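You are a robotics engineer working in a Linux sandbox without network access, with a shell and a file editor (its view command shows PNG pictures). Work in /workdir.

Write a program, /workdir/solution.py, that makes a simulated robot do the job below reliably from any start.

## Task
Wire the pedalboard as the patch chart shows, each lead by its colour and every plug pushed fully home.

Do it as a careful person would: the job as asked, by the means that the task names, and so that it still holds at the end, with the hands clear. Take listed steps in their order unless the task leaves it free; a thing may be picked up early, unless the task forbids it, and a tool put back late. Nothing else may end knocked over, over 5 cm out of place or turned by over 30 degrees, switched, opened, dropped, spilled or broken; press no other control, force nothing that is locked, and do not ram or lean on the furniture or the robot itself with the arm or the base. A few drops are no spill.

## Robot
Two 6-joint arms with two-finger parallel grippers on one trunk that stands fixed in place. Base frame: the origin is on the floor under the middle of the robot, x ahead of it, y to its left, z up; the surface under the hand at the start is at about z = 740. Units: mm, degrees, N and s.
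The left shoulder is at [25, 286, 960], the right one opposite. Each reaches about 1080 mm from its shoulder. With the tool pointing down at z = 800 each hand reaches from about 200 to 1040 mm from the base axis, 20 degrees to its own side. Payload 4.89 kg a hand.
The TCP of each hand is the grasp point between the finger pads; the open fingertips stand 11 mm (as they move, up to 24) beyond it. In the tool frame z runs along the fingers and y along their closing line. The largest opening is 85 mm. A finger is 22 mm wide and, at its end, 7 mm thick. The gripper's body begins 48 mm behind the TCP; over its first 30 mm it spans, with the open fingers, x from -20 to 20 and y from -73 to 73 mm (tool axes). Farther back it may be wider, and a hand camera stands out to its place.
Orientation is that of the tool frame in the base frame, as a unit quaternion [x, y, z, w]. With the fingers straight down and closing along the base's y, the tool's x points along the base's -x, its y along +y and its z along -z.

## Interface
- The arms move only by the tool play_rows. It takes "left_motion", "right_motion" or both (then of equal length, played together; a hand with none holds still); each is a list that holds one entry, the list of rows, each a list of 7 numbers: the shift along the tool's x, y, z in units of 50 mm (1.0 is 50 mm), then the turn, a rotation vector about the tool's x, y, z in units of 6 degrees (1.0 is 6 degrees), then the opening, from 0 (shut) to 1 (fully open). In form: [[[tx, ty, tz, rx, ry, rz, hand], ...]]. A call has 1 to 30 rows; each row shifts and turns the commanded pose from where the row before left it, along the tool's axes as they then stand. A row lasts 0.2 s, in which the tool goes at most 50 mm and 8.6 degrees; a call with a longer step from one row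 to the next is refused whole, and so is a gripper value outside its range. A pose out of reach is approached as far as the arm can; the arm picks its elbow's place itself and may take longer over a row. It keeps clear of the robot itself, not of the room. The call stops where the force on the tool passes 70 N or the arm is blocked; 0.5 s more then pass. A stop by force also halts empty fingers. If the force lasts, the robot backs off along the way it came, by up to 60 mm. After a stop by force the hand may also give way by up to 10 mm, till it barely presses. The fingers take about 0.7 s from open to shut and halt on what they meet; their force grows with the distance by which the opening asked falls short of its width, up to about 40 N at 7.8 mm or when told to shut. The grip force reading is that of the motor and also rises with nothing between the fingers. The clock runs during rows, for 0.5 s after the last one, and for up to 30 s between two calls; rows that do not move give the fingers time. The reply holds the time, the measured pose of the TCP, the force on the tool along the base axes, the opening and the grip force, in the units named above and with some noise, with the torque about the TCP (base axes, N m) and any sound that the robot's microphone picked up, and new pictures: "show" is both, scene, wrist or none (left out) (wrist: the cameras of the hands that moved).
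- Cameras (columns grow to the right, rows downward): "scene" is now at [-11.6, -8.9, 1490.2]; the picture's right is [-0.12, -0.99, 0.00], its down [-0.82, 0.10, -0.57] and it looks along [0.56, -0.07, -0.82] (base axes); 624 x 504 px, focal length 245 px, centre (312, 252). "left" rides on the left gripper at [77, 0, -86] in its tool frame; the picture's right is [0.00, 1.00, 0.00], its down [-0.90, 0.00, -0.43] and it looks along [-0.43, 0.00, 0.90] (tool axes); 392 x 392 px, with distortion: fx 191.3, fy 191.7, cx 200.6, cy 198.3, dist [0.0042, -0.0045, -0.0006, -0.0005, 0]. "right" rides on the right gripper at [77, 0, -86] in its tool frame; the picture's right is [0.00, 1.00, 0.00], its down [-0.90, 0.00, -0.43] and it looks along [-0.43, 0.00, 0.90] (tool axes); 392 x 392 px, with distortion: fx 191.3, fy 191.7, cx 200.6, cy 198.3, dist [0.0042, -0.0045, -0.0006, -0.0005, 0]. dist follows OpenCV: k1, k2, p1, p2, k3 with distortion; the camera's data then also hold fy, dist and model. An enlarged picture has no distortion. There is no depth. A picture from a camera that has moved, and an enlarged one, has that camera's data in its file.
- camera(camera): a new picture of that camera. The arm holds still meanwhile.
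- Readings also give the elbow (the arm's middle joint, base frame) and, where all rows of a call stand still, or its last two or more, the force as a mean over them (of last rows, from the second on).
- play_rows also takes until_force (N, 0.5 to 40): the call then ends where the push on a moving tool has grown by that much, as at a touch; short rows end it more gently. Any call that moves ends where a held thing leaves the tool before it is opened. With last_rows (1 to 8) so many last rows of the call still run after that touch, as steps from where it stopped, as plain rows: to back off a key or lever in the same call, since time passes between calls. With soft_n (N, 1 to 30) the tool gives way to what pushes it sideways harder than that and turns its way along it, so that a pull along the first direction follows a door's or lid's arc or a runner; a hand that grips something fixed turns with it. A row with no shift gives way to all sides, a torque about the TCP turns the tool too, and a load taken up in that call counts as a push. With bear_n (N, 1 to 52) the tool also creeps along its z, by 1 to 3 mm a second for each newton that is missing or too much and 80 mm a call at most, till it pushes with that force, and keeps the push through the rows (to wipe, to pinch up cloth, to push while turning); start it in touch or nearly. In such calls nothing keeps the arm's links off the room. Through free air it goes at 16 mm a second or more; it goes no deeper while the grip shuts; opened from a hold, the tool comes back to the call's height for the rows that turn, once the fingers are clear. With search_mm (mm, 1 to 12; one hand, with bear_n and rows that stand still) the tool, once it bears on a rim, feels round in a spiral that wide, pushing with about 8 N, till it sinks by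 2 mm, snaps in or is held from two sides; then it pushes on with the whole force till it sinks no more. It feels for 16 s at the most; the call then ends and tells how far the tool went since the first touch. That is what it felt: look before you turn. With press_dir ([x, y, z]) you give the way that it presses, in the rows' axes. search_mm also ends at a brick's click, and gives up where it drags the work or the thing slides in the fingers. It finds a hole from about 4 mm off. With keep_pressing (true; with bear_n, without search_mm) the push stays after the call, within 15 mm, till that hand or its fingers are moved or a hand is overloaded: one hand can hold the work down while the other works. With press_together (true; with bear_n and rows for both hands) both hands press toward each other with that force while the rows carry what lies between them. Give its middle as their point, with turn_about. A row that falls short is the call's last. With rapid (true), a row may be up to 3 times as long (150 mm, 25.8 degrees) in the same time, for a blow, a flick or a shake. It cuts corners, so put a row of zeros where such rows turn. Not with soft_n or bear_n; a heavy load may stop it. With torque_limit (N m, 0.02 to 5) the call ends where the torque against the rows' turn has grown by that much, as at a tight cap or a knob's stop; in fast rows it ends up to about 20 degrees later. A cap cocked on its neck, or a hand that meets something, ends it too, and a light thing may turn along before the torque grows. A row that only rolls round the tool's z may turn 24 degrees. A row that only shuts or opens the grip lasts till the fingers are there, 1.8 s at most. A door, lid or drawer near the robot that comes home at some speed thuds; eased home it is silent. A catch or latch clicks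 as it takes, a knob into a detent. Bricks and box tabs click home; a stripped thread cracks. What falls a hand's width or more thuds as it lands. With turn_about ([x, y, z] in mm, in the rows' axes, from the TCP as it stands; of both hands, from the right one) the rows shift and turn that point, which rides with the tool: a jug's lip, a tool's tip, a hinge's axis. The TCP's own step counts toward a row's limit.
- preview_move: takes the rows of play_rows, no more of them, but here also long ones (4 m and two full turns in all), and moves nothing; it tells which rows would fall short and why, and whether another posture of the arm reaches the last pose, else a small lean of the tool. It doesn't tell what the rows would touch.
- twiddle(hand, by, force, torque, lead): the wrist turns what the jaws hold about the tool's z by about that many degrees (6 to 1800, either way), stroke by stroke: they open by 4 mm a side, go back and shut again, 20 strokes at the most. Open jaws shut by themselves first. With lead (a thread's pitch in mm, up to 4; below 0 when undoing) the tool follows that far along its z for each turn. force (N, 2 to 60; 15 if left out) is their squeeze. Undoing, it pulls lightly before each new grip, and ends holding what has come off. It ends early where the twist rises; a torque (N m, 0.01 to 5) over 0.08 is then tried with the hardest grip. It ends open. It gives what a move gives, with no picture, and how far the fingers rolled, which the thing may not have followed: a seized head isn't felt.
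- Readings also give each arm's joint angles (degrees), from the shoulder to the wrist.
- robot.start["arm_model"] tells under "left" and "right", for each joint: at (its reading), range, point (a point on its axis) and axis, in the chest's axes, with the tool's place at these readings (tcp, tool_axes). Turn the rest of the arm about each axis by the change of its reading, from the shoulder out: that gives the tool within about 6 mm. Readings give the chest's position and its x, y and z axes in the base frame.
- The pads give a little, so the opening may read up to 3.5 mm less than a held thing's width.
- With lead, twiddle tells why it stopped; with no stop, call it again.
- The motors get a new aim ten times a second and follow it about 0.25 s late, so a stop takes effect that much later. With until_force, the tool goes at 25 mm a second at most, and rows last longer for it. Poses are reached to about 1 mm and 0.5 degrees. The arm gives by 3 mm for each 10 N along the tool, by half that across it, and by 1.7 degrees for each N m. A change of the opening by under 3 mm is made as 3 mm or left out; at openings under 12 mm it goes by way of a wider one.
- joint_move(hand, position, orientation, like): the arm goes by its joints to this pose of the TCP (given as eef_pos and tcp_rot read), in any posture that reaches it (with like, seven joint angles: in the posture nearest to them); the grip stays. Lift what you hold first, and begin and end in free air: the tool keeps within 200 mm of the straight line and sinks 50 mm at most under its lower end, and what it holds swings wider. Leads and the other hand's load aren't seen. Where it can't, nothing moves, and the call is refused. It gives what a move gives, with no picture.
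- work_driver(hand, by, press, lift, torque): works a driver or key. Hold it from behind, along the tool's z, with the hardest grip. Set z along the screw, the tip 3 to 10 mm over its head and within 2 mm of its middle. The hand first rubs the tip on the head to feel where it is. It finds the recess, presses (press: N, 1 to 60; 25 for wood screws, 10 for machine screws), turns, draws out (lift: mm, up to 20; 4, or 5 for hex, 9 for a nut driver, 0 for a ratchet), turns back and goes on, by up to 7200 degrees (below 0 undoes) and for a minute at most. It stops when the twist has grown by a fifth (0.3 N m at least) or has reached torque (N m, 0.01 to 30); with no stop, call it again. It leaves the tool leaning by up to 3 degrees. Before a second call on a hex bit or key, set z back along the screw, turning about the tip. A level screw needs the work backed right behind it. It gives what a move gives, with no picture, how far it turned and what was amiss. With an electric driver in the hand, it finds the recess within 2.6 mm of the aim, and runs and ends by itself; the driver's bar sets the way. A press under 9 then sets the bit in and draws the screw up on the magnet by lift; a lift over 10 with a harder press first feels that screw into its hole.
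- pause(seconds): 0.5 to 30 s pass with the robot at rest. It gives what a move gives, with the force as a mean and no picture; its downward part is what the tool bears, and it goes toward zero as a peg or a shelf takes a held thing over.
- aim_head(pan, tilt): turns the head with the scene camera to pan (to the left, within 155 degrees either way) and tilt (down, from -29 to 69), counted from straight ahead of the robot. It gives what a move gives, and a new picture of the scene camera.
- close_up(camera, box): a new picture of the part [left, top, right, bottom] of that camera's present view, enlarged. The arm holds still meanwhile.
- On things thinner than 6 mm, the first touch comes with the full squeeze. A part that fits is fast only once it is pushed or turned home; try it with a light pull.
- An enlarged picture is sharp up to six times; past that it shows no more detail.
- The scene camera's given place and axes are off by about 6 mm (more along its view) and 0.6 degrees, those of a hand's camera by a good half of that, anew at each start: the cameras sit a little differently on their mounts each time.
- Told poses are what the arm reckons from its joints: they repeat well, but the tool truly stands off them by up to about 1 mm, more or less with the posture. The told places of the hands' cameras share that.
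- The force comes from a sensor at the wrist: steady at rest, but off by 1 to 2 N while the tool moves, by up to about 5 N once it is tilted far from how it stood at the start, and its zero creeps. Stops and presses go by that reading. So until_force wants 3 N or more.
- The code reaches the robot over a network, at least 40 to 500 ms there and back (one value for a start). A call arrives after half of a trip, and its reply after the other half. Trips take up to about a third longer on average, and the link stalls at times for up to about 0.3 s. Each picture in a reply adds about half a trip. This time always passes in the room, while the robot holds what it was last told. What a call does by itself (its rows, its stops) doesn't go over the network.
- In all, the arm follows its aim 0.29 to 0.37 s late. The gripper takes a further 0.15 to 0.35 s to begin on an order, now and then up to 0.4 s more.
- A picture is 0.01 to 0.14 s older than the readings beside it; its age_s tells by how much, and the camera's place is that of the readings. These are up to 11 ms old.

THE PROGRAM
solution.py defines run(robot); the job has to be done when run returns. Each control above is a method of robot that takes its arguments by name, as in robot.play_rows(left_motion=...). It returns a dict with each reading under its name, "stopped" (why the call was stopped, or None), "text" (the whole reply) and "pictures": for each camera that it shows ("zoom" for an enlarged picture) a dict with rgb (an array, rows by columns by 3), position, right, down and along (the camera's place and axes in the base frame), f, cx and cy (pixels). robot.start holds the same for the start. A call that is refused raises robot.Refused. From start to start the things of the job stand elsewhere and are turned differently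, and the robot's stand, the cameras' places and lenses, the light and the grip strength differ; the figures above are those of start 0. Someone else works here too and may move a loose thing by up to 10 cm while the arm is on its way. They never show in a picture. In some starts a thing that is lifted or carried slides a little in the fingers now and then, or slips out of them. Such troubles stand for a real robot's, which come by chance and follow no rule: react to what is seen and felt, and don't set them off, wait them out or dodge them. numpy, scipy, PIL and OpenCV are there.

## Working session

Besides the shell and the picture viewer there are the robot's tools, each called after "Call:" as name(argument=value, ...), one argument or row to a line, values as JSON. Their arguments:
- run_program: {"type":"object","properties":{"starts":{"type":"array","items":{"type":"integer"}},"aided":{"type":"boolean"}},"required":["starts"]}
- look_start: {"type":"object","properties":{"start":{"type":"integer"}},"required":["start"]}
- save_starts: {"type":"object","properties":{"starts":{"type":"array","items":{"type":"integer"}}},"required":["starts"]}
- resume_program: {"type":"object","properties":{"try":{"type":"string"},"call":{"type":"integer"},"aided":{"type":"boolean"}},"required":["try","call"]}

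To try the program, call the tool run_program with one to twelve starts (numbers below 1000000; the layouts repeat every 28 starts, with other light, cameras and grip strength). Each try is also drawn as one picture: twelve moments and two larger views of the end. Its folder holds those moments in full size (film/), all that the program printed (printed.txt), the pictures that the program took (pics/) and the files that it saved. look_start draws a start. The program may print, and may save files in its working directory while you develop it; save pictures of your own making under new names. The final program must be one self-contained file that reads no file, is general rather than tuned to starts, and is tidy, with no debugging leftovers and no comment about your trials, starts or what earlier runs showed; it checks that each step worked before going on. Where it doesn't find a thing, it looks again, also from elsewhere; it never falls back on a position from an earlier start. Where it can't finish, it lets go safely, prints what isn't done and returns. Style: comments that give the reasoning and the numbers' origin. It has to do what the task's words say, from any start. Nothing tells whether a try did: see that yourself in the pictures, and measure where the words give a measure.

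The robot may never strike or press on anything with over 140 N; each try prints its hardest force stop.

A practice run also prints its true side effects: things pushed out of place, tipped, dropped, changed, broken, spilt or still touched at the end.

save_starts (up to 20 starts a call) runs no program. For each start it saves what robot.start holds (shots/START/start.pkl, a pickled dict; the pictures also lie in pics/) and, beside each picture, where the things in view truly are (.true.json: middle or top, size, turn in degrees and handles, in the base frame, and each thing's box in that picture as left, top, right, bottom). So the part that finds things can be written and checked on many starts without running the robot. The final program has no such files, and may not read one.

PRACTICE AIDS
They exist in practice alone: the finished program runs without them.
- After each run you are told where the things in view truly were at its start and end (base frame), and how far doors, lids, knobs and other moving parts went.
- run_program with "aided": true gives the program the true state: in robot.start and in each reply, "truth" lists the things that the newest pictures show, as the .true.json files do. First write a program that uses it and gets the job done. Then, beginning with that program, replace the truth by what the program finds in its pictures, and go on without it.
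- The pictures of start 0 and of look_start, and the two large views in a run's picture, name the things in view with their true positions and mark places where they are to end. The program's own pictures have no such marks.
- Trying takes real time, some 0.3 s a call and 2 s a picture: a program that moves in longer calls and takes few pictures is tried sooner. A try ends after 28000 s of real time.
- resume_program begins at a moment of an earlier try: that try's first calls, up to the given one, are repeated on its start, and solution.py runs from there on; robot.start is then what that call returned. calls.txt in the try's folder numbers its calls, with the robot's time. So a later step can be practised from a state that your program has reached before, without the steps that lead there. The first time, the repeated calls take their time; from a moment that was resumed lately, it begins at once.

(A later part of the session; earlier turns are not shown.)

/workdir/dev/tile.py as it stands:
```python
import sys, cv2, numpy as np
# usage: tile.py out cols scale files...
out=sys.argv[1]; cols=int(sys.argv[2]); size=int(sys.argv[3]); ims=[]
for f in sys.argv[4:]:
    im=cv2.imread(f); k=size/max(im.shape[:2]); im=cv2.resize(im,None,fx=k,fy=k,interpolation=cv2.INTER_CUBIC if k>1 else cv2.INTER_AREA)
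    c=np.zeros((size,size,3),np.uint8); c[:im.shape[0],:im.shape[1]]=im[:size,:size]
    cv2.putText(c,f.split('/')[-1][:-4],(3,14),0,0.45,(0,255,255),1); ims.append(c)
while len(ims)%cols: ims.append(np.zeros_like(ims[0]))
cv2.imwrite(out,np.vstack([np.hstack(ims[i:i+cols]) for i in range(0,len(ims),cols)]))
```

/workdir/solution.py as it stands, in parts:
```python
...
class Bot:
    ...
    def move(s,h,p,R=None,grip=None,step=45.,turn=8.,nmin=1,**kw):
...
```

```bash
cd /workdir/dev; mkdir -p parts; cat > parts/00_head.py <<'E'
"""Wire the pedalboard as its patch chart shows."""
import itertools

import cv2
import numpy as np
from scipy.optimize import least_squares
from scipy.spatial.transform import Rotation

UP = np.array([0., 0., 1.])
E
cat > parts/10_arm.py <<'E'


# ---------------------------------------------------------------- geometry

def along(heading):
    """Level unit vector with this heading (degrees from the base's x)."""
    return np.array([np.cos(np.radians(heading)), np.sin(np.radians(heading)), 0.])


def heading_of(vector):
    return float(np.degrees(np.arctan2(vector[1], vector[0])))


def wrap(angle):
    return (angle + 180.) % 360. - 180.


def tool_axes(heading, lean):
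    """Fingers down and closing across the heading, the camera trailing behind; with a lean
    the wrist tips back, so that the fingers point forward and down."""
    turn = Rotation.from_euler('ZY', [heading, -lean], degrees=True)
    return turn.as_matrix() @ np.diag([-1., 1., -1.])


# ---------------------------------------------------------------- arm

class Arm:
    """One arm, moved in straight lines between poses (TCP, heading, lean)."""

    # From robot.start["arm_model"]: the arm's plane passes 135 mm from its base axis, the last
    # two joints cross 242 mm behind the TCP and 100 mm from the one before, and the two long
    # links make 817 mm. 795 keeps the elbow bent by 27 degrees; the wrist rolls 175 either way.
    SIDE_STEP, HAND, WRIST, STRETCH, ROLL = 135., 242., 100., 795., 166.

    def __init__(self, robot, side):
        self.robot, self.side = robot, side
        self.reply = robot.start
        self.base = np.add(robot.start['chest position'], robot.start['arm_model'][side]['point'][0])
        self.heading = 0.
        self.opening = self.gap
        self.take_measured()

    def reading(self, name):
        return np.array(self.reply[f'{self.side}_{name}'], float)

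    @property
    def tcp(self):
        return self.reading('eef_pos')

    @property
    def axes(self):
        return Rotation.from_quat(self.reading('tcp_rot')).as_matrix()

    @property
    def gap(self):
        return float(self.reading('finger_gap'))

    @property
    def force(self):
        return self.reading('wrist_force')

    def take_measured(self):
        """Rows add to the commanded pose, which isn't told; after a stop it is the measured one."""
        self.aim, self.aim_axes = self.tcp, self.axes
        self.heading += wrap(heading_of(self.axes[:, 1]) - 90. - self.heading)
        self.lean = float(np.degrees(np.arctan2(self.axes[:, 2] @ along(self.heading), -self.axes[2, 2])))

    def posture(self, tcp, heading, lean):
        """How far the two long links must stretch, and the heading of the arm's plane."""
        pointing = tool_axes(heading, lean)[:, 2]
        wrist = tcp - self.HAND * pointing - self.base
        outward = 1. if self.side == 'left' else -1.
        plane = heading_of(wrist) + outward * np.degrees(np.arcsin(self.SIDE_STEP / np.hypot(*wrist[:2])))
        normal = along(plane + 90.)
        link = np.cross(pointing, normal)
        wrist = wrist - self.WRIST * link / np.linalg.norm(link)
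        return np.linalg.norm(wrist - normal * (wrist @ normal)), plane

    def reaches(self, tcp, heading, lean):
        stretch, plane = self.posture(tcp, heading, lean)
        return stretch < self.STRETCH and abs(wrap(heading - plane)) < self.ROLL

    def rows_through(self, poses, speed, opening):
        rows, shift, turn = [], self.aim, self.aim_axes
        last = self.aim, self.heading, self.lean
        for tcp, heading, lean in poses:
            # The heading is counted from the arm's plane, so the wrist never rolls through its stop.
            plane = self.posture(tcp, heading, lean)[1]
            goal = np.array(tcp, float), plane + wrap(heading - plane), lean
            # A row lasts 0.2 s and may turn 8.6 degrees.
            count = int(np.ceil(max(np.linalg.norm(goal[0] - last[0]) / (0.2 * speed),
                                    np.hypot(goal[1] - last[1], goal[2] - last[2]) / 7.5, 1.)))
            for part in np.arange(1, count + 1) / count:
                place, *angles = (a + part * (b - a) for a, b in zip(last, goal))
                axes = tool_axes(*angles)
                roll = Rotation.from_matrix(turn.T @ axes).as_rotvec(degrees=True)
                row = np.r_[turn.T @ (place - shift) / 50., roll / 6., opening / 85.]
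                rows.append((row.tolist(), place, axes, angles))
                shift, turn = place, axes
            last = goal
        return rows

    def play(self, rows, **options):
        self.reply = self.robot.play_rows(**{f'{self.side}_motion': [rows]}, **options)

    def go(self, *poses, speed=200., opening=None, guard=None):
        """Move through the poses; False if a force (guard, N) or anything else stopped the move."""
        if opening is not None:
            self.opening = opening
        options = {} if guard is None else {'until_force': guard}
        rows = self.rows_through(poses, speed, min(self.opening, 85.))
        before = self.force
        for first in range(0, len(rows), 30):
            batch = rows[first:first + 30]
            self.play([row[0] for row in batch], **options)
            _, self.aim, self.aim_axes, (self.heading, self.lean) = batch[-1]
            if self.reply['stopped']:
                self.take_measured()
                return False
        # In free air the tool stands at its commanded pose but for the joints' steps of about
        # 1 mm. Leaning half on the reading keeps the book-keeping from drifting.
        if np.linalg.norm(self.force - before) < 2.5:
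            self.aim = (self.aim + self.tcp) / 2.
            off = Rotation.from_matrix(self.aim_axes.T @ self.axes).as_rotvec()
            self.aim_axes = self.aim_axes @ Rotation.from_rotvec(off / 2.).as_matrix()
        return True

    def shift(self, by, **options):
        return self.go((self.aim + by, self.heading, self.lean), **options)

    def grip(self, opening):
        """A single row that only moves the fingers lasts till they are there."""
        self.opening = opening
        self.play([[0., 0., 0., 0., 0., 0., opening / 85.]])


# ---------------------------------------------------------------- cameras

class View:
    """An enlarged picture (these have no distortion) and the pinhole camera that took it."""

    def __init__(self, picture, mount=np.zeros(6)):
        self.rgb = picture['rgb'].astype(np.float32) / 255.
        self.f, self.middle = picture['f'], np.array([picture['cx'], picture['cy']])
        self.told = (np.array(picture['position']),
                     np.column_stack([picture['right'], picture['down'], picture['along']]))
        self.remount(mount)

    def remount(self, mount):
        """Correct the told pose by a shift (mm) and a turn (degrees) in the camera's axes."""
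        place, axes = self.told
        self.place = place + axes @ mount[:3]
        self.axes = axes @ Rotation.from_rotvec(mount[3:], degrees=True).as_matrix()

    def project(self, points):
        seen = (points - self.place) @ self.axes
        return self.middle + self.f * seen[..., :2] / np.maximum(seen[..., 2:], 1e-3)

    def on_plane(self, pixels, point, normal):
        flat = (np.asarray(pixels, float) - self.middle) / self.f
        rays = np.concatenate([flat, np.ones_like(flat[..., :1])], axis=-1) @ self.axes.T
        return self.place + rays * ((point - self.place) @ normal / (rays @ normal))[..., None]

    def sample(self, points, image=None):
        """The picture (or a map made from it) at a grid of points in space; 0 outside."""
        pixels = self.project(points).astype(np.float32)
        return cv2.remap(self.rgb if image is None else image, pixels, None, cv2.INTER_LINEAR)


class Camera:
    """Takes enlarged pictures of places in the room."""

    def __init__(self, robot, name):
        self.robot, self.name = robot, name
        self.mount = np.zeros(6)
        self.whole = View(robot.start['pictures'][name])

    def picture(self, pixel, zoom):
        size = np.array(self.whole.rgb.shape[1::-1])
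        span = np.round(size / zoom)
        corner = np.clip(np.round(pixel - span / 2.), 0, size - span)
        reply = self.robot.close_up(camera=self.name, box=[int(k) for k in (*corner, *(corner + span))])
        return View(reply['pictures']['zoom'], self.mount)

    def look(self, point, zoom):
        return self.picture(self.whole.project(point), zoom)


class HandCamera(Camera):
    def __init__(self, robot, arm):
        super().__init__(robot, arm.side)
        self.arm = arm
        self.offset = arm.axes.T @ (self.whole.place - arm.tcp)
        self.turn = arm.axes.T @ self.whole.axes

    def look(self, point, zoom):
        self.whole.told = self.arm.tcp + self.arm.axes @ self.offset, self.arm.axes @ self.turn
        self.whole.remount(self.mount)
        return super().look(point, zoom)

    def pose_at(self, place, heading, lean):
        """The tool pose that puts the camera at this place."""
        return place - tool_axes(heading, lean) @ self.offset, heading, lean


def grid(origin, across, down, columns, rows):
    """Points of a plane, laid out like the pixels of a picture."""
    return origin + np.asarray(columns)[None, :, None] * across + np.asarray(rows)[:, None, None] * down


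def hsv_of(rgb):
    return np.moveaxis(cv2.cvtColor(np.ascontiguousarray(rgb, np.float32), cv2.COLOR_RGB2HSV), -1, 0)


def blobs(mask, least):
    """The pixels (column, row) of each connected patch of at least that area."""
    count, labels, stats, _ = cv2.connectedComponentsWithStats(mask.astype(np.uint8))
    return [np.argwhere(labels == k)[:, ::-1] for k in range(1, count) if stats[k, cv2.CC_STAT_AREA] >= least]
E
cat > collect.py <<'E'

def coarse(view):
    pts=grid(np.array([1300.,650,806]),np.array([0,-1.,0]),np.array([-1.,0,0]),np.arange(0,1200,3),np.arange(0,900,3))
    h,s,v=hsv_of(view.sample(pts)); C=[]
    for m in ((abs(wrap(h-338))<16)&(s>0.3),(abs(h-202)<12)&(s>0.35)):
        m=cv2.morphologyEx((m&(v>0.15)).astype('u1'),cv2.MORPH_CLOSE,np.ones((9,9)))
        C.append([pts[b[:,1],b[:,0]].mean(0) for b in blobs(m,550)])
    return [(b,heading_of(b-a)) for a in C[0] for b in C[1] if abs(np.linalg.norm(a-b)-190)<25][0]

def run(robot):
    import pickle
    log=[]; cu=robot.close_up
    class P:
        def __getattr__(s,k): return getattr(robot,k)
        def close_up(s,**k):
            r=cu(**k); log.append((tag[0],r)); return r
    tag=['']; rb=P()
    left,right=Arm(rb,'left'),Arm(rb,'right')
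    head,eye=Camera(rb,'scene'),HandCamera(rb,right)
    left.go(([330,430,1080],0,0)); right.go(([400,-430,1080],0,0))
    r=robot.aim_head(pan=3,tilt=40); head.whole=View(r['pictures']['scene']); print([k for k in r if not k.startswith(('left','right'))])
    tag[0]='wide'; v=head.look(np.array([820,60,850.]),1.7)
    c,yaw=coarse(v); u,f=along(yaw),along(yaw+90); c=c+27*f; c[2]=740; print(c,yaw)
    tag[0]='chart'; head.look(c+190*f-30*u+210*UP,4)
    J=c-72*f+44*UP
    right.go((c-250*f+300*UP,yaw+90,0))
    for uu,az,el,dist,lean in ((-110,0,45,290,20),(110,0,45,290,20),(60,35,55,230,10),(-60,-35,55,230,10),(0,0,28,260,40)):
        hd=yaw+90+az; T=J+uu*u
        pose=eye.pose_at(T+dist*(-np.cos(np.radians(el))*along(hd)+np.sin(np.radians(el))*UP),hd,lean)
        print(right.reaches(*pose),right.go(pose),(right.tcp-pose[0]).round(1),right.tcp,right.reply['t'])
        tag[0]='cal'; eye.look(T,1.9)
    pose=eye.pose_at(c-250*f+380*UP,yaw+90,0); print(right.reaches(*pose),right.go(pose))
    tag[0]='survey'; eye.picture(np.array([196,196]),1)
    for uu in (-180,0,180):
        pose=eye.pose_at(c-180*f+uu*u+230*UP,yaw+90,0); print(right.reaches(*pose),right.go(pose))
        tag[0]='over'; eye.look(c-180*f+uu*u,2)
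    if robot.start['head pan, tilt'][0]>10:
        right.go(([400,-100,1100],0,0),opening=22); tag[0]='finger'; head.look(right.tcp,5)
    pickle.dump((robot.start,log),open('log.pkl','wb'))
E
cat parts/00_head.py parts/10_arm.py collect.py > ../solution.py
```

```text
(no output)
```

Call:
run_program(
  starts=[8,15,22,12,18,9,16,6],
  aided=true,
)

```text
start 8: the program ran to its end; ended at 34 s after 26 calls; force stops 0; side effects: none; picture: runs/008_start8/film.png
truly, at the start (base frame, mm): red patch lead middle [633.0, 77.0, 743.0]; red patch plug middle [701.0, 177.0, 747.0], turned -46.0 degrees; red patch plug middle [735.0, 143.0, 747.0], turned -46.0 degrees; yellow patch lead middle [729.0, -83.0, 743.0]; yellow patch plug middle [812.0, 6.0, 747.0], turned -54.0 degrees; yellow patch plug middle [840.0, -33.0, 747.0], turned -54.0 degrees; blue patch lead middle [510.0, 136.0, 743.0]; blue patch plug middle [591.0, 227.0, 747.0], turned -53.0 degrees; blue patch plug middle [620.0, 188.0, 747.0], turned -53.0 degrees; white patch lead middle [851.0, -185.0, 743.0]; white patch plug middle [899.0, -74.0, 747.0], turned -35.0 degrees; white patch plug middle [938.0, -101.0, 747.0], turned -35.0 degrees; orange patch lead middle [684.0, -21.0, 743.0]; orange patch plug middle [748.0, 82.0, 747.0], turned -43.0 degrees; orange patch plug middle [783.0, 49.0, 747.0], turned -43.0 degrees; pedalboard middle [864.0, 213.0, 780.0], turned -46.0 degrees
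truly, at the end (base frame, mm): red patch lead middle [633.0, 77.0, 743.0]; red patch plug middle [701.0, 177.0, 747.0], turned -46.0 degrees; red patch plug middle [735.0, 143.0, 747.0], turned -46.0 degrees; yellow patch lead middle [729.0, -83.0, 743.0]; yellow patch plug middle [812.0, 6.0, 747.0], turned -54.0 degrees; yellow patch plug middle [840.0, -33.0, 747.0], turned -54.0 degrees; blue patch lead middle [510.0, 136.0, 743.0]; blue patch plug middle [591.0, 227.0, 747.0], turned -53.0 degrees; blue patch plug middle [620.0, 188.0, 747.0], turned -53.0 degrees; white patch lead middle [851.0, -185.0, 743.0]; white patch plug middle [899.0, -74.0, 747.0], turned -35.0 degrees; white patch plug middle [938.0, -101.0, 747.0], turned -35.0 degrees; orange patch lead middle [684.0, -21.0, 743.0]; orange patch plug middle [748.0, 82.0, 747.0], turned -43.0 degrees; orange patch plug middle [783.0, 49.0, 747.0], turned -43.0 degrees
['stopped', 'text', 't', 'chest position', 'chest axes', 'head pan, tilt', 'truth', 'pictures']
[846.70390935 209.47089966 740.        ] -46.616409036853206
True True [-0.3 -0.4 -0.1] [644.3 168.2 934.9] 11.9
True True [-0.  -0.6  0.4] [795.7   8.1 935.4] 14.1
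True True [ 0.   0.4 -0.1] [828.3  76.7 901.4] 16.1
True True [ 0.5  0.1 -0.7] [713.5 196.9 900.8] 19.1
True True [ 0.6 -0.2 -0.1] [711.9  80.1 890.1] 21.5
True True
False True
False True
False True

start 15: the program ran to its end; ended at 29 s after 24 calls; force stops 0; side effects: none; picture: runs/008_start15/film.png
truly, at the start (base frame, mm): red patch lead middle [579.0, -105.0, 743.0]; red patch plug middle [608.0, 13.0, 747.0], turned -25.0 degrees; red patch plug middle [651.0, -8.0, 747.0], turned -25.0 degrees; yellow patch lead middle [704.0, -194.0, 743.0]; yellow patch plug middle [779.0, -97.0, 747.0], turned -49.0 degrees; yellow patch plug middle [810.0, -134.0, 747.0], turned -49.0 degrees; blue patch lead middle [447.0, -8.0, 743.0]; blue patch plug middle [528.0, 83.0, 747.0], turned -53.0 degrees; blue patch plug middle [557.0, 44.0, 747.0], turned -53.0 degrees; white patch lead middle [963.0, -273.0, 743.0]; white patch plug middle [1038.0, -177.0, 747.0], turned -26.0 degrees; orange patch lead middle [648.0, -138.0, 743.0]; orange patch plug middle [709.0, -33.0, 747.0], turned -42.0 degrees; orange patch plug middle [745.0, -65.0, 747.0], turned -42.0 degrees; pointer knob middle [883.0, -473.0, 748.0], turned -15.0 degrees; power valve middle [935.0, -423.0, 790.0], turned -60.0 degrees
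truly, at the end (base frame, mm): red patch lead middle [579.0, -105.0, 743.0]; red patch plug middle [608.0, 13.0, 747.0], turned -25.0 degrees; red patch plug middle [651.0, -8.0, 747.0], turned -25.0 degrees; yellow patch lead middle [704.0, -194.0, 743.0]; yellow patch plug middle [779.0, -97.0, 747.0], turned -49.0 degrees; yellow patch plug middle [810.0, -134.0, 747.0], turned -49.0 degrees; blue patch lead middle [447.0, -8.0, 743.0]; blue patch plug middle [528.0, 83.0, 747.0], turned -53.0 degrees; blue patch plug middle [557.0, 44.0, 747.0], turned -53.0 degrees; white patch lead middle [963.0, -273.0, 743.0]; white patch plug middle [995.0, -156.0, 747.0], turned -26.0 degrees; white patch plug middle [1038.0, -177.0, 747.0], turned -26.0 degrees; orange patch lead middle [648.0, -138.0, 743.0]; orange patch plug middle [709.0, -33.0, 747.0], turned -42.0 degrees; orange patch plug middle [745.0, -65.0, 747.0], turned -42.0 degrees; pedalboard middle [809.0, 61.0, 780.0], turned -46.0 degrees
['stopped', 'text', 't', 'chest position', 'chest axes', 'head pan, tilt', 'truth', 'pictures']
[796.76169207  68.07271346 740.        ] -47.18408831219177
True True [-0.9  0.2 -0.1] [591.5  29.5 934.6] 11.2
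True True [-0.4  0.1  0.4] [ 741.5 -132.   935.1] 13.3
True True [ 0.  -0.2  0.5] [775.4 -66.1 901.8] 15.3
True True [ 0.  -0.4 -0.1] [661.4  57.5 901.2] 18.2
True True [-0.7 -0.3  0.4] [657.7 -59.8 889.8] 20.6
True True
True True
True True
True True

start 22: the program ran to its end; ended at 29 s after 24 calls; force stops 0; side effects: none; picture: runs/008_start22/film.png
truly, at the start (base frame, mm): red patch lead middle [594.0, -167.0, 747.0]; red patch plug middle [636.0, -56.0, 747.0], turned 164.0 degrees; red patch plug middle [675.0, -85.0, 748.0], turned 129.0 degrees; yellow patch lead middle [733.0, -350.0, 749.0]; yellow patch plug middle [772.0, -239.0, 747.0], turned 164.0 degrees; yellow patch plug middle [795.0, -252.0, 748.0], turned 140.0 degrees; blue patch lead middle [499.0, -123.0, 743.0]; blue patch plug middle [517.0, -3.0, 747.0], turned -20.0 degrees; blue patch plug middle [551.0, -16.0, 747.0], turned -15.0 degrees; white patch lead middle [722.0, -329.0, 746.0]; white patch plug middle [827.0, -287.0, 749.0], turned 121.0 degrees; white patch plug middle [841.0, -311.0, 747.0], turned 95.0 degrees; orange patch lead middle [608.0, -222.0, 743.0]; orange patch plug middle [677.0, -123.0, 747.0], turned -47.0 degrees; orange patch plug middle [710.0, -158.0, 747.0], turned -47.0 degrees; pedalboard middle [822.0, -30.0, 780.0], turned -47.0 degrees
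truly, at the end (base frame, mm): red patch lead middle [594.0, -167.0, 747.0]; red patch plug middle [636.0, -56.0, 747.0], turned 164.0 degrees; red patch plug middle [675.0, -85.0, 748.0], turned 129.0 degrees; yellow patch lead middle [733.0, -350.0, 749.0]; yellow patch plug middle [772.0, -239.0, 747.0], turned 164.0 degrees; yellow patch plug middle [795.0, -252.0, 748.0], turned 140.0 degrees; blue patch lead middle [499.0, -123.0, 743.0]; blue patch plug middle [517.0, -3.0, 747.0], turned -20.0 degrees; blue patch plug middle [551.0, -16.0, 747.0], turned -15.0 degrees; white patch lead middle [722.0, -329.0, 746.0]; white patch plug middle [827.0, -287.0, 749.0], turned 121.0 degrees; white patch plug middle [841.0, -311.0, 747.0], turned 95.0 degrees; orange patch lead middle [608.0, -222.0, 743.0]; orange patch plug middle [677.0, -123.0, 747.0], turned -47.0 degrees; orange patch plug middle [710.0, -158.0, 747.0], turned -47.0 degrees; pedalboard middle [822.0, -30.0, 780.0], turned -47.0 degrees
['stopped', 'text', 't', 'chest position', 'chest axes', 'head pan, tilt', 'truth', 'pictures']
[813.45610864 -25.77046083 740.        ] -47.20368038277071
True True [-0.  -0.3  0.8] [610.6 -64.2 935.7] 10.5
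True True [ 0.3 -0.8 -0.2] [ 760.4 -226.2  934.7] 12.6
True True [ 0.2  0.3 -0.2] [ 793.2 -158.1  901.1] 14.6
True True [ 0.2 -0.2 -0.1] [679.9 -36.6 901.2] 17.5
True True [ 0.6 -0.1  0.6] [ 677.  -153.   890.8] 19.8
True True
True True
True True
True True

start 12: the program ran to its end; ended at 33 s after 24 calls; force stops 0; side effects: none; picture: runs/008_start12/film.png
truly, at the start (base frame, mm): red patch lead middle [550.0, 10.0, 743.0]; red patch plug middle [635.0, 96.0, 747.0], turned -56.0 degrees; red patch plug middle [662.0, 56.0, 747.0], turned -56.0 degrees; yellow patch lead middle [719.0, -190.0, 745.0]; yellow patch plug middle [741.0, -71.0, 747.0], turned -21.0 degrees; yellow patch plug middle [783.0, -87.0, 747.0], turned -25.0 degrees; blue patch lead middle [532.0, 158.0, 743.0]; blue patch plug middle [577.0, 271.0, 747.0], turned -33.0 degrees; blue patch plug middle [617.0, 244.0, 747.0], turned -33.0 degrees; white patch lead middle [763.0, -204.0, 748.0]; white patch plug middle [876.0, -165.0, 747.0], turned 113.0 degrees; white patch plug middle [875.0, -224.0, 748.0], turned 73.0 degrees; orange patch lead middle [617.0, -73.0, 743.0]; orange patch plug middle [688.0, 25.0, 747.0], turned -47.0 degrees; orange patch plug middle [721.0, -10.0, 747.0], turned -47.0 degrees; pedalboard middle [850.0, 86.0, 780.0], turned -47.0 degrees
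truly, at the end (base frame, mm): red patch lead middle [550.0, 10.0, 743.0]; red patch plug middle [635.0, 96.0, 747.0], turned -56.0 degrees; red patch plug middle [662.0, 56.0, 747.0], turned -56.0 degrees; yellow patch lead middle [719.0, -190.0, 745.0]; yellow patch plug middle [741.0, -71.0, 747.0], turned -21.0 degrees; yellow patch plug middle [783.0, -87.0, 747.0], turned -25.0 degrees; blue patch lead middle [532.0, 158.0, 743.0]; blue patch plug middle [577.0, 271.0, 747.0], turned -33.0 degrees; blue patch plug middle [617.0, 244.0, 747.0], turned -33.0 degrees; white patch lead middle [763.0, -204.0, 748.0]; white patch plug middle [876.0, -165.0, 747.0], turned 113.0 degrees; white patch plug middle [875.0, -224.0, 748.0], turned 73.0 degrees; orange patch lead middle [617.0, -73.0, 743.0]; orange patch plug middle [688.0, 25.0, 747.0], turned -47.0 degrees; orange patch plug middle [721.0, -10.0, 747.0], turned -47.0 degrees; pedalboard middle [850.0, 86.0, 780.0], turned -47.0 degrees
['stopped', 'text', 't', 'chest position', 'chest axes', 'head pan, tilt', 'truth', 'pictures']
[838.49529272  90.7558997  740.        ] -47.802417849597546
True True [-0.9  0.5 -0.8] [634.5  55.1 933.9] 11.7
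True True [ 0.  -0.  -0.8] [ 783.2 -108.4  933.9] 14.2
True True [-0.4  0.1  0.1] [816.4 -41.6 901.2] 16.5
True True [ 0.3  0.  -0. ] [704.9  81.4 901.1] 19.7
True True [-0.2  0.6  0.2] [700.1 -34.4 890.2] 22.4
True True
True True
True True
True True

start 18: the program ran to its end; ended at 30 s after 24 calls; force stops 0; side effects: none; picture: runs/008_start18/film.png
truly, at the start (base frame, mm): red patch lead middle [571.0, 27.0, 743.0]; red patch plug middle [635.0, 131.0, 747.0], turned -43.0 degrees; red patch plug middle [670.0, 99.0, 747.0], turned -43.0 degrees; yellow patch lead middle [716.0, -86.0, 744.0]; yellow patch plug middle [806.0, -4.0, 747.0], turned -60.0 degrees; yellow patch plug middle [830.0, -47.0, 747.0], turned -61.0 degrees; blue patch lead middle [480.0, 133.0, 743.0]; blue patch plug middle [565.0, 219.0, 747.0], turned -56.0 degrees; blue patch plug middle [592.0, 180.0, 747.0], turned -56.0 degrees; white patch lead middle [897.0, -234.0, 743.0]; white patch plug middle [923.0, -115.0, 747.0], turned -24.0 degrees; white patch plug middle [966.0, -134.0, 747.0], turned -24.0 degrees; orange patch lead middle [653.0, -76.0, 744.0]; orange patch plug middle [701.0, 37.0, 747.0], turned -34.0 degrees; orange patch plug middle [740.0, 6.0, 747.0], turned -33.0 degrees
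truly, at the end (base frame, mm): red patch lead middle [571.0, 27.0, 743.0]; red patch plug middle [635.0, 131.0, 747.0], turned -43.0 degrees; red patch plug middle [670.0, 99.0, 747.0], turned -43.0 degrees; yellow patch lead middle [716.0, -86.0, 744.0]; yellow patch plug middle [806.0, -4.0, 747.0], turned -60.0 degrees; yellow patch plug middle [830.0, -47.0, 747.0], turned -61.0 degrees; blue patch lead middle [480.0, 133.0, 743.0]; blue patch plug middle [565.0, 219.0, 747.0], turned -56.0 degrees; blue patch plug middle [592.0, 180.0, 747.0], turned -56.0 degrees; white patch lead middle [897.0, -234.0, 743.0]; white patch plug middle [923.0, -115.0, 747.0], turned -24.0 degrees; white patch plug middle [966.0, -134.0, 747.0], turned -24.0 degrees; orange patch lead middle [653.0, -76.0, 744.0]; orange patch plug middle [701.0, 37.0, 747.0], turned -34.0 degrees; orange patch plug middle [740.0, 6.0, 747.0], turned -33.0 degrees; pedalboard middle [859.0, 161.0, 780.0], turned -45.0 degrees
['stopped', 'text', 't', 'chest position', 'chest axes', 'head pan, tilt', 'truth', 'pictures']
[850.71067638 178.13324519 740.        ] -45.31351438112068
True True [-1.4  0.1 -0.3] [646.5 133.5 934.3] 11.8
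True True [-0.   0.  -0.8] [802.6 -23.  933.8] 14.0
True True [0.7 0.6 0.2] [834.2  44.7 901.4] 16.0
True True [ 0.1 -0.4 -0.4] [716.4 163.6 900.8] 19.0
True True [-0.2 -0.1  0.3] [716.5  46.6 889.9] 21.5
True True
True True
False True
False True

start 9: the program ran to its end; ended at 27 s after 24 calls; force stops 0; side effects: none; picture: runs/008_start9/film.png
truly, at the start (base frame, mm): red patch lead middle [509.0, -100.0, 743.0]; red patch plug middle [555.0, 12.0, 747.0], turned -33.0 degrees; red patch plug middle [595.0, -14.0, 747.0], turned -33.0 degrees; yellow patch lead middle [634.0, -220.0, 744.0]; yellow patch plug middle [709.0, -123.0, 747.0], turned -46.0 degrees; yellow patch plug middle [739.0, -160.0, 747.0], turned -52.0 degrees; blue patch lead middle [406.0, -29.0, 743.0]; blue patch plug middle [481.0, 65.0, 747.0], turned -50.0 degrees; blue patch plug middle [512.0, 29.0, 747.0], turned -50.0 degrees; white patch lead middle [664.0, -301.0, 743.0]; white patch plug middle [752.0, -217.0, 747.0], turned -57.0 degrees; white patch plug middle [778.0, -257.0, 747.0], turned -57.0 degrees; orange patch lead middle [597.0, -188.0, 744.0]; orange patch plug middle [630.0, -74.0, 747.0], turned -26.0 degrees; orange patch plug middle [656.0, -84.0, 747.0], turned -22.0 degrees; pedalboard middle [734.0, 55.0, 780.0], turned -43.0 degrees
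truly, at the end (base frame, mm): red patch lead middle [509.0, -100.0, 743.0]; red patch plug middle [555.0, 12.0, 747.0], turned -33.0 degrees; red patch plug middle [595.0, -14.0, 747.0], turned -33.0 degrees; yellow patch lead middle [634.0, -220.0, 744.0]; yellow patch plug middle [709.0, -123.0, 747.0], turned -46.0 degrees; yellow patch plug middle [739.0, -160.0, 747.0], turned -52.0 degrees; blue patch lead middle [406.0, -29.0, 743.0]; blue patch plug middle [481.0, 65.0, 747.0], turned -50.0 degrees; blue patch plug middle [512.0, 29.0, 747.0], turned -50.0 degrees; white patch lead middle [664.0, -301.0, 743.0]; white patch plug middle [752.0, -217.0, 747.0], turned -57.0 degrees; white patch plug middle [778.0, -257.0, 747.0], turned -57.0 degrees; orange patch lead middle [597.0, -188.0, 744.0]; orange patch plug middle [630.0, -74.0, 747.0], turned -26.0 degrees; orange patch plug middle [656.0, -84.0, 747.0], turned -22.0 degrees; pedalboard middle [734.0, 55.0, 780.0], turned -43.0 degrees
['stopped', 'text', 't', 'chest position', 'chest axes', 'head pan, tilt', 'truth', 'pictures']
[730.32596171  68.91937576 740.        ] -41.99777353901424
True True [-0.  -0.2  0.5] [531.8  11.1 935.2] 10.6
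True True [-0.2 -0.8 -0.5] [ 695.1 -136.7  934.2] 12.6
True True [-0.4  0.7 -0.1] [722.3 -65.3 901.1] 14.4
True True [ 0.2  0.1 -0.1] [597.6  45.3 901.1] 17.2
True True [ 0.7 -0.4  0.5] [606.2 -71.6 890.1] 19.4
True True
True True
True True
True True

start 16: the program ran to its end; ended at 28 s after 24 calls; force stops 0; side effects: none; picture: runs/008_start16/film.png
truly, at the start (base frame, mm): red patch lead middle [618.0, -130.0, 743.0]; red patch plug middle [678.0, -24.0, 747.0], turned -40.0 degrees; red patch plug middle [714.0, -55.0, 747.0], turned -40.0 degrees; yellow patch lead middle [733.0, -243.0, 743.0]; yellow patch plug middle [806.0, -146.0, 747.0], turned -49.0 degrees; yellow patch plug middle [838.0, -182.0, 747.0], turned -49.0 degrees; blue patch lead middle [492.0, -14.0, 743.0]; blue patch plug middle [562.0, 85.0, 747.0], turned -47.0 degrees; blue patch plug middle [595.0, 50.0, 747.0], turned -47.0 degrees; white patch lead middle [774.0, -350.0, 743.0]; white patch plug middle [838.0, -247.0, 747.0], turned -43.0 degrees; white patch plug middle [873.0, -279.0, 747.0], turned -43.0 degrees; orange patch lead middle [663.0, -177.0, 743.0]; orange patch plug middle [737.0, -81.0, 747.0], turned -50.0 degrees; orange patch plug middle [768.0, -118.0, 747.0], turned -50.0 degrees; pedalboard middle [848.0, 13.0, 780.0], turned -43.0 degrees
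truly, at the end (base frame, mm): red patch lead middle [618.0, -130.0, 743.0]; red patch plug middle [678.0, -24.0, 747.0], turned -40.0 degrees; red patch plug middle [714.0, -55.0, 747.0], turned -40.0 degrees; yellow patch lead middle [733.0, -243.0, 743.0]; yellow patch plug middle [806.0, -146.0, 747.0], turned -49.0 degrees; yellow patch plug middle [838.0, -182.0, 747.0], turned -49.0 degrees; blue patch lead middle [492.0, -14.0, 743.0]; blue patch plug middle [562.0, 85.0, 747.0], turned -47.0 degrees; blue patch plug middle [595.0, 50.0, 747.0], turned -47.0 degrees; white patch lead middle [774.0, -350.0, 743.0]; white patch plug middle [838.0, -247.0, 747.0], turned -43.0 degrees; white patch plug middle [873.0, -279.0, 747.0], turned -43.0 degrees; orange patch lead middle [663.0, -177.0, 743.0]; orange patch plug middle [737.0, -81.0, 747.0], turned -50.0 degrees; orange patch plug middle [768.0, -118.0, 747.0], turned -50.0 degrees; pedalboard middle [848.0, 13.0, 780.0], turned -43.0 degrees
['stopped', 'text', 't', 'chest position', 'chest axes', 'head pan, tilt', 'truth', 'pictures']
[847.74607747  21.95790442 740.        ] -44.29361834380483
True True [-1.7  0.5 -0.2] [645.7 -27.  934.5] 11.3
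True True [ 0.3 -0.   0.3] [ 805.1 -181.2  935. ] 13.2
True True [-0.1  0.1 -0.5] [ 834.8 -112.2  900.7] 15.0
True True [ 0.9  0.3 -0.9] [715.1   3.9 900.3] 17.8
True True [-0.2  0.7  0.2] [ 717.5 -112.3  890. ] 19.9
True True
True True
True True
True True

start 6: the program ran to its end; ended at 35 s after 24 calls; force stops 0; side effects: none; picture: runs/008_start6/film.png
truly, at the start (base frame, mm): red patch lead middle [544.0, -99.0, 744.0]; red patch plug middle [606.0, -1.0, 747.0], turned -46.0 degrees; red patch plug middle [647.0, -25.0, 747.0], turned -44.0 degrees; yellow patch lead middle [689.0, -217.0, 744.0]; yellow patch plug middle [769.0, -124.0, 747.0], turned -50.0 degrees; yellow patch plug middle [797.0, -165.0, 747.0], turned -52.0 degrees; blue patch lead middle [512.0, -48.0, 744.0]; blue patch plug middle [558.0, 71.0, 747.0], turned -32.0 degrees; blue patch plug middle [589.0, 36.0, 747.0], turned -29.0 degrees; white patch lead middle [788.0, -306.0, 743.0]; white patch plug middle [839.0, -196.0, 747.0], turned -36.0 degrees; white patch plug middle [878.0, -224.0, 747.0], turned -36.0 degrees; orange patch lead middle [645.0, -191.0, 744.0]; orange patch plug middle [676.0, -74.0, 747.0], turned -27.0 degrees; orange patch plug middle [720.0, -96.0, 747.0], turned -27.0 degrees; pointer knob middle [883.0, -473.0, 748.0], turned -15.0 degrees
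truly, at the end (base frame, mm): red patch lead middle [544.0, -99.0, 744.0]; red patch plug middle [606.0, -1.0, 747.0], turned -46.0 degrees; red patch plug middle [647.0, -25.0, 747.0], turned -44.0 degrees; yellow patch lead middle [689.0, -217.0, 744.0]; yellow patch plug middle [769.0, -124.0, 747.0], turned -50.0 degrees; yellow patch plug middle [797.0, -165.0, 747.0], turned -52.0 degrees; blue patch lead middle [512.0, -48.0, 744.0]; blue patch plug middle [558.0, 71.0, 747.0], turned -32.0 degrees; blue patch plug middle [589.0, 36.0, 747.0], turned -29.0 degrees; white patch lead middle [788.0, -306.0, 743.0]; white patch plug middle [839.0, -196.0, 747.0], turned -36.0 degrees; white patch plug middle [878.0, -224.0, 747.0], turned -36.0 degrees; orange patch lead middle [645.0, -191.0, 744.0]; orange patch plug middle [676.0, -74.0, 747.0], turned -27.0 degrees; orange patch plug middle [720.0, -96.0, 747.0], turned -27.0 degrees; pedalboard middle [814.0, 51.0, 780.0], turned -43.0 degrees
['stopped', 'text', 't', 'chest position', 'chest axes', 'head pan, tilt', 'truth', 'pictures']
[780.3632454   58.80229337 740.        ] -44.1124985054875
True True [ 0.3 -0.3  0.1] [580.2   9.  935.1] 13.1
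True True [ 0.4 -0.8 -0.5] [ 738.2 -144.7  934.5] 15.7
True True [-0.2  0.1  0.1] [767.2 -75.  901.5] 18.1
True True [0.5 0.4 0.2] [647.6  41.  901.6] 21.5
True True [-0.3  0.2 -0.1] [650.1 -75.8 890. ] 24.4
True True
True True
True True
True True
```

```bash
cd /workdir; ls runs; cat runs/*start8/printed.txt
```

```text
002_start1
004_start0
005_start0
006_start0
007_start0
008_start12
008_start15
008_start16
008_start18
008_start22
008_start6
008_start8
008_start9
['stopped', 'text', 't', 'chest position', 'chest axes', 'head pan, tilt', 'truth', 'pictures']
[846.70390935 209.47089966 740.        ] -46.616409036853206
True True [-0.3 -0.4 -0.1] [644.3 168.2 934.9] 11.9
True True [-0.  -0.6  0.4] [795.7   8.1 935.4] 14.1
True True [ 0.   0.4 -0.1] [828.3  76.7 901.4] 16.1
True True [ 0.5  0.1 -0.7] [713.5 196.9 900.8] 19.1
True True [ 0.6 -0.2 -0.1] [711.9  80.1 890.1] 21.5
True True
False True
False True
False True
```

```bash
cd /workdir; f=""; for s in 8 15 22 6; do z=($(ls runs/008_start$s/pics/*zoom.png)); f="$f ${z[1]} ${z[2]} ${z[6]} ${z[7]} ${z[10]}"; done; python3 dev/tile.py dev/t.png 5 380 $f; cp $(ls runs/008_start8/pics/*zoom.png | tail -1) dev/t2.png
```

```text
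(no output)
```

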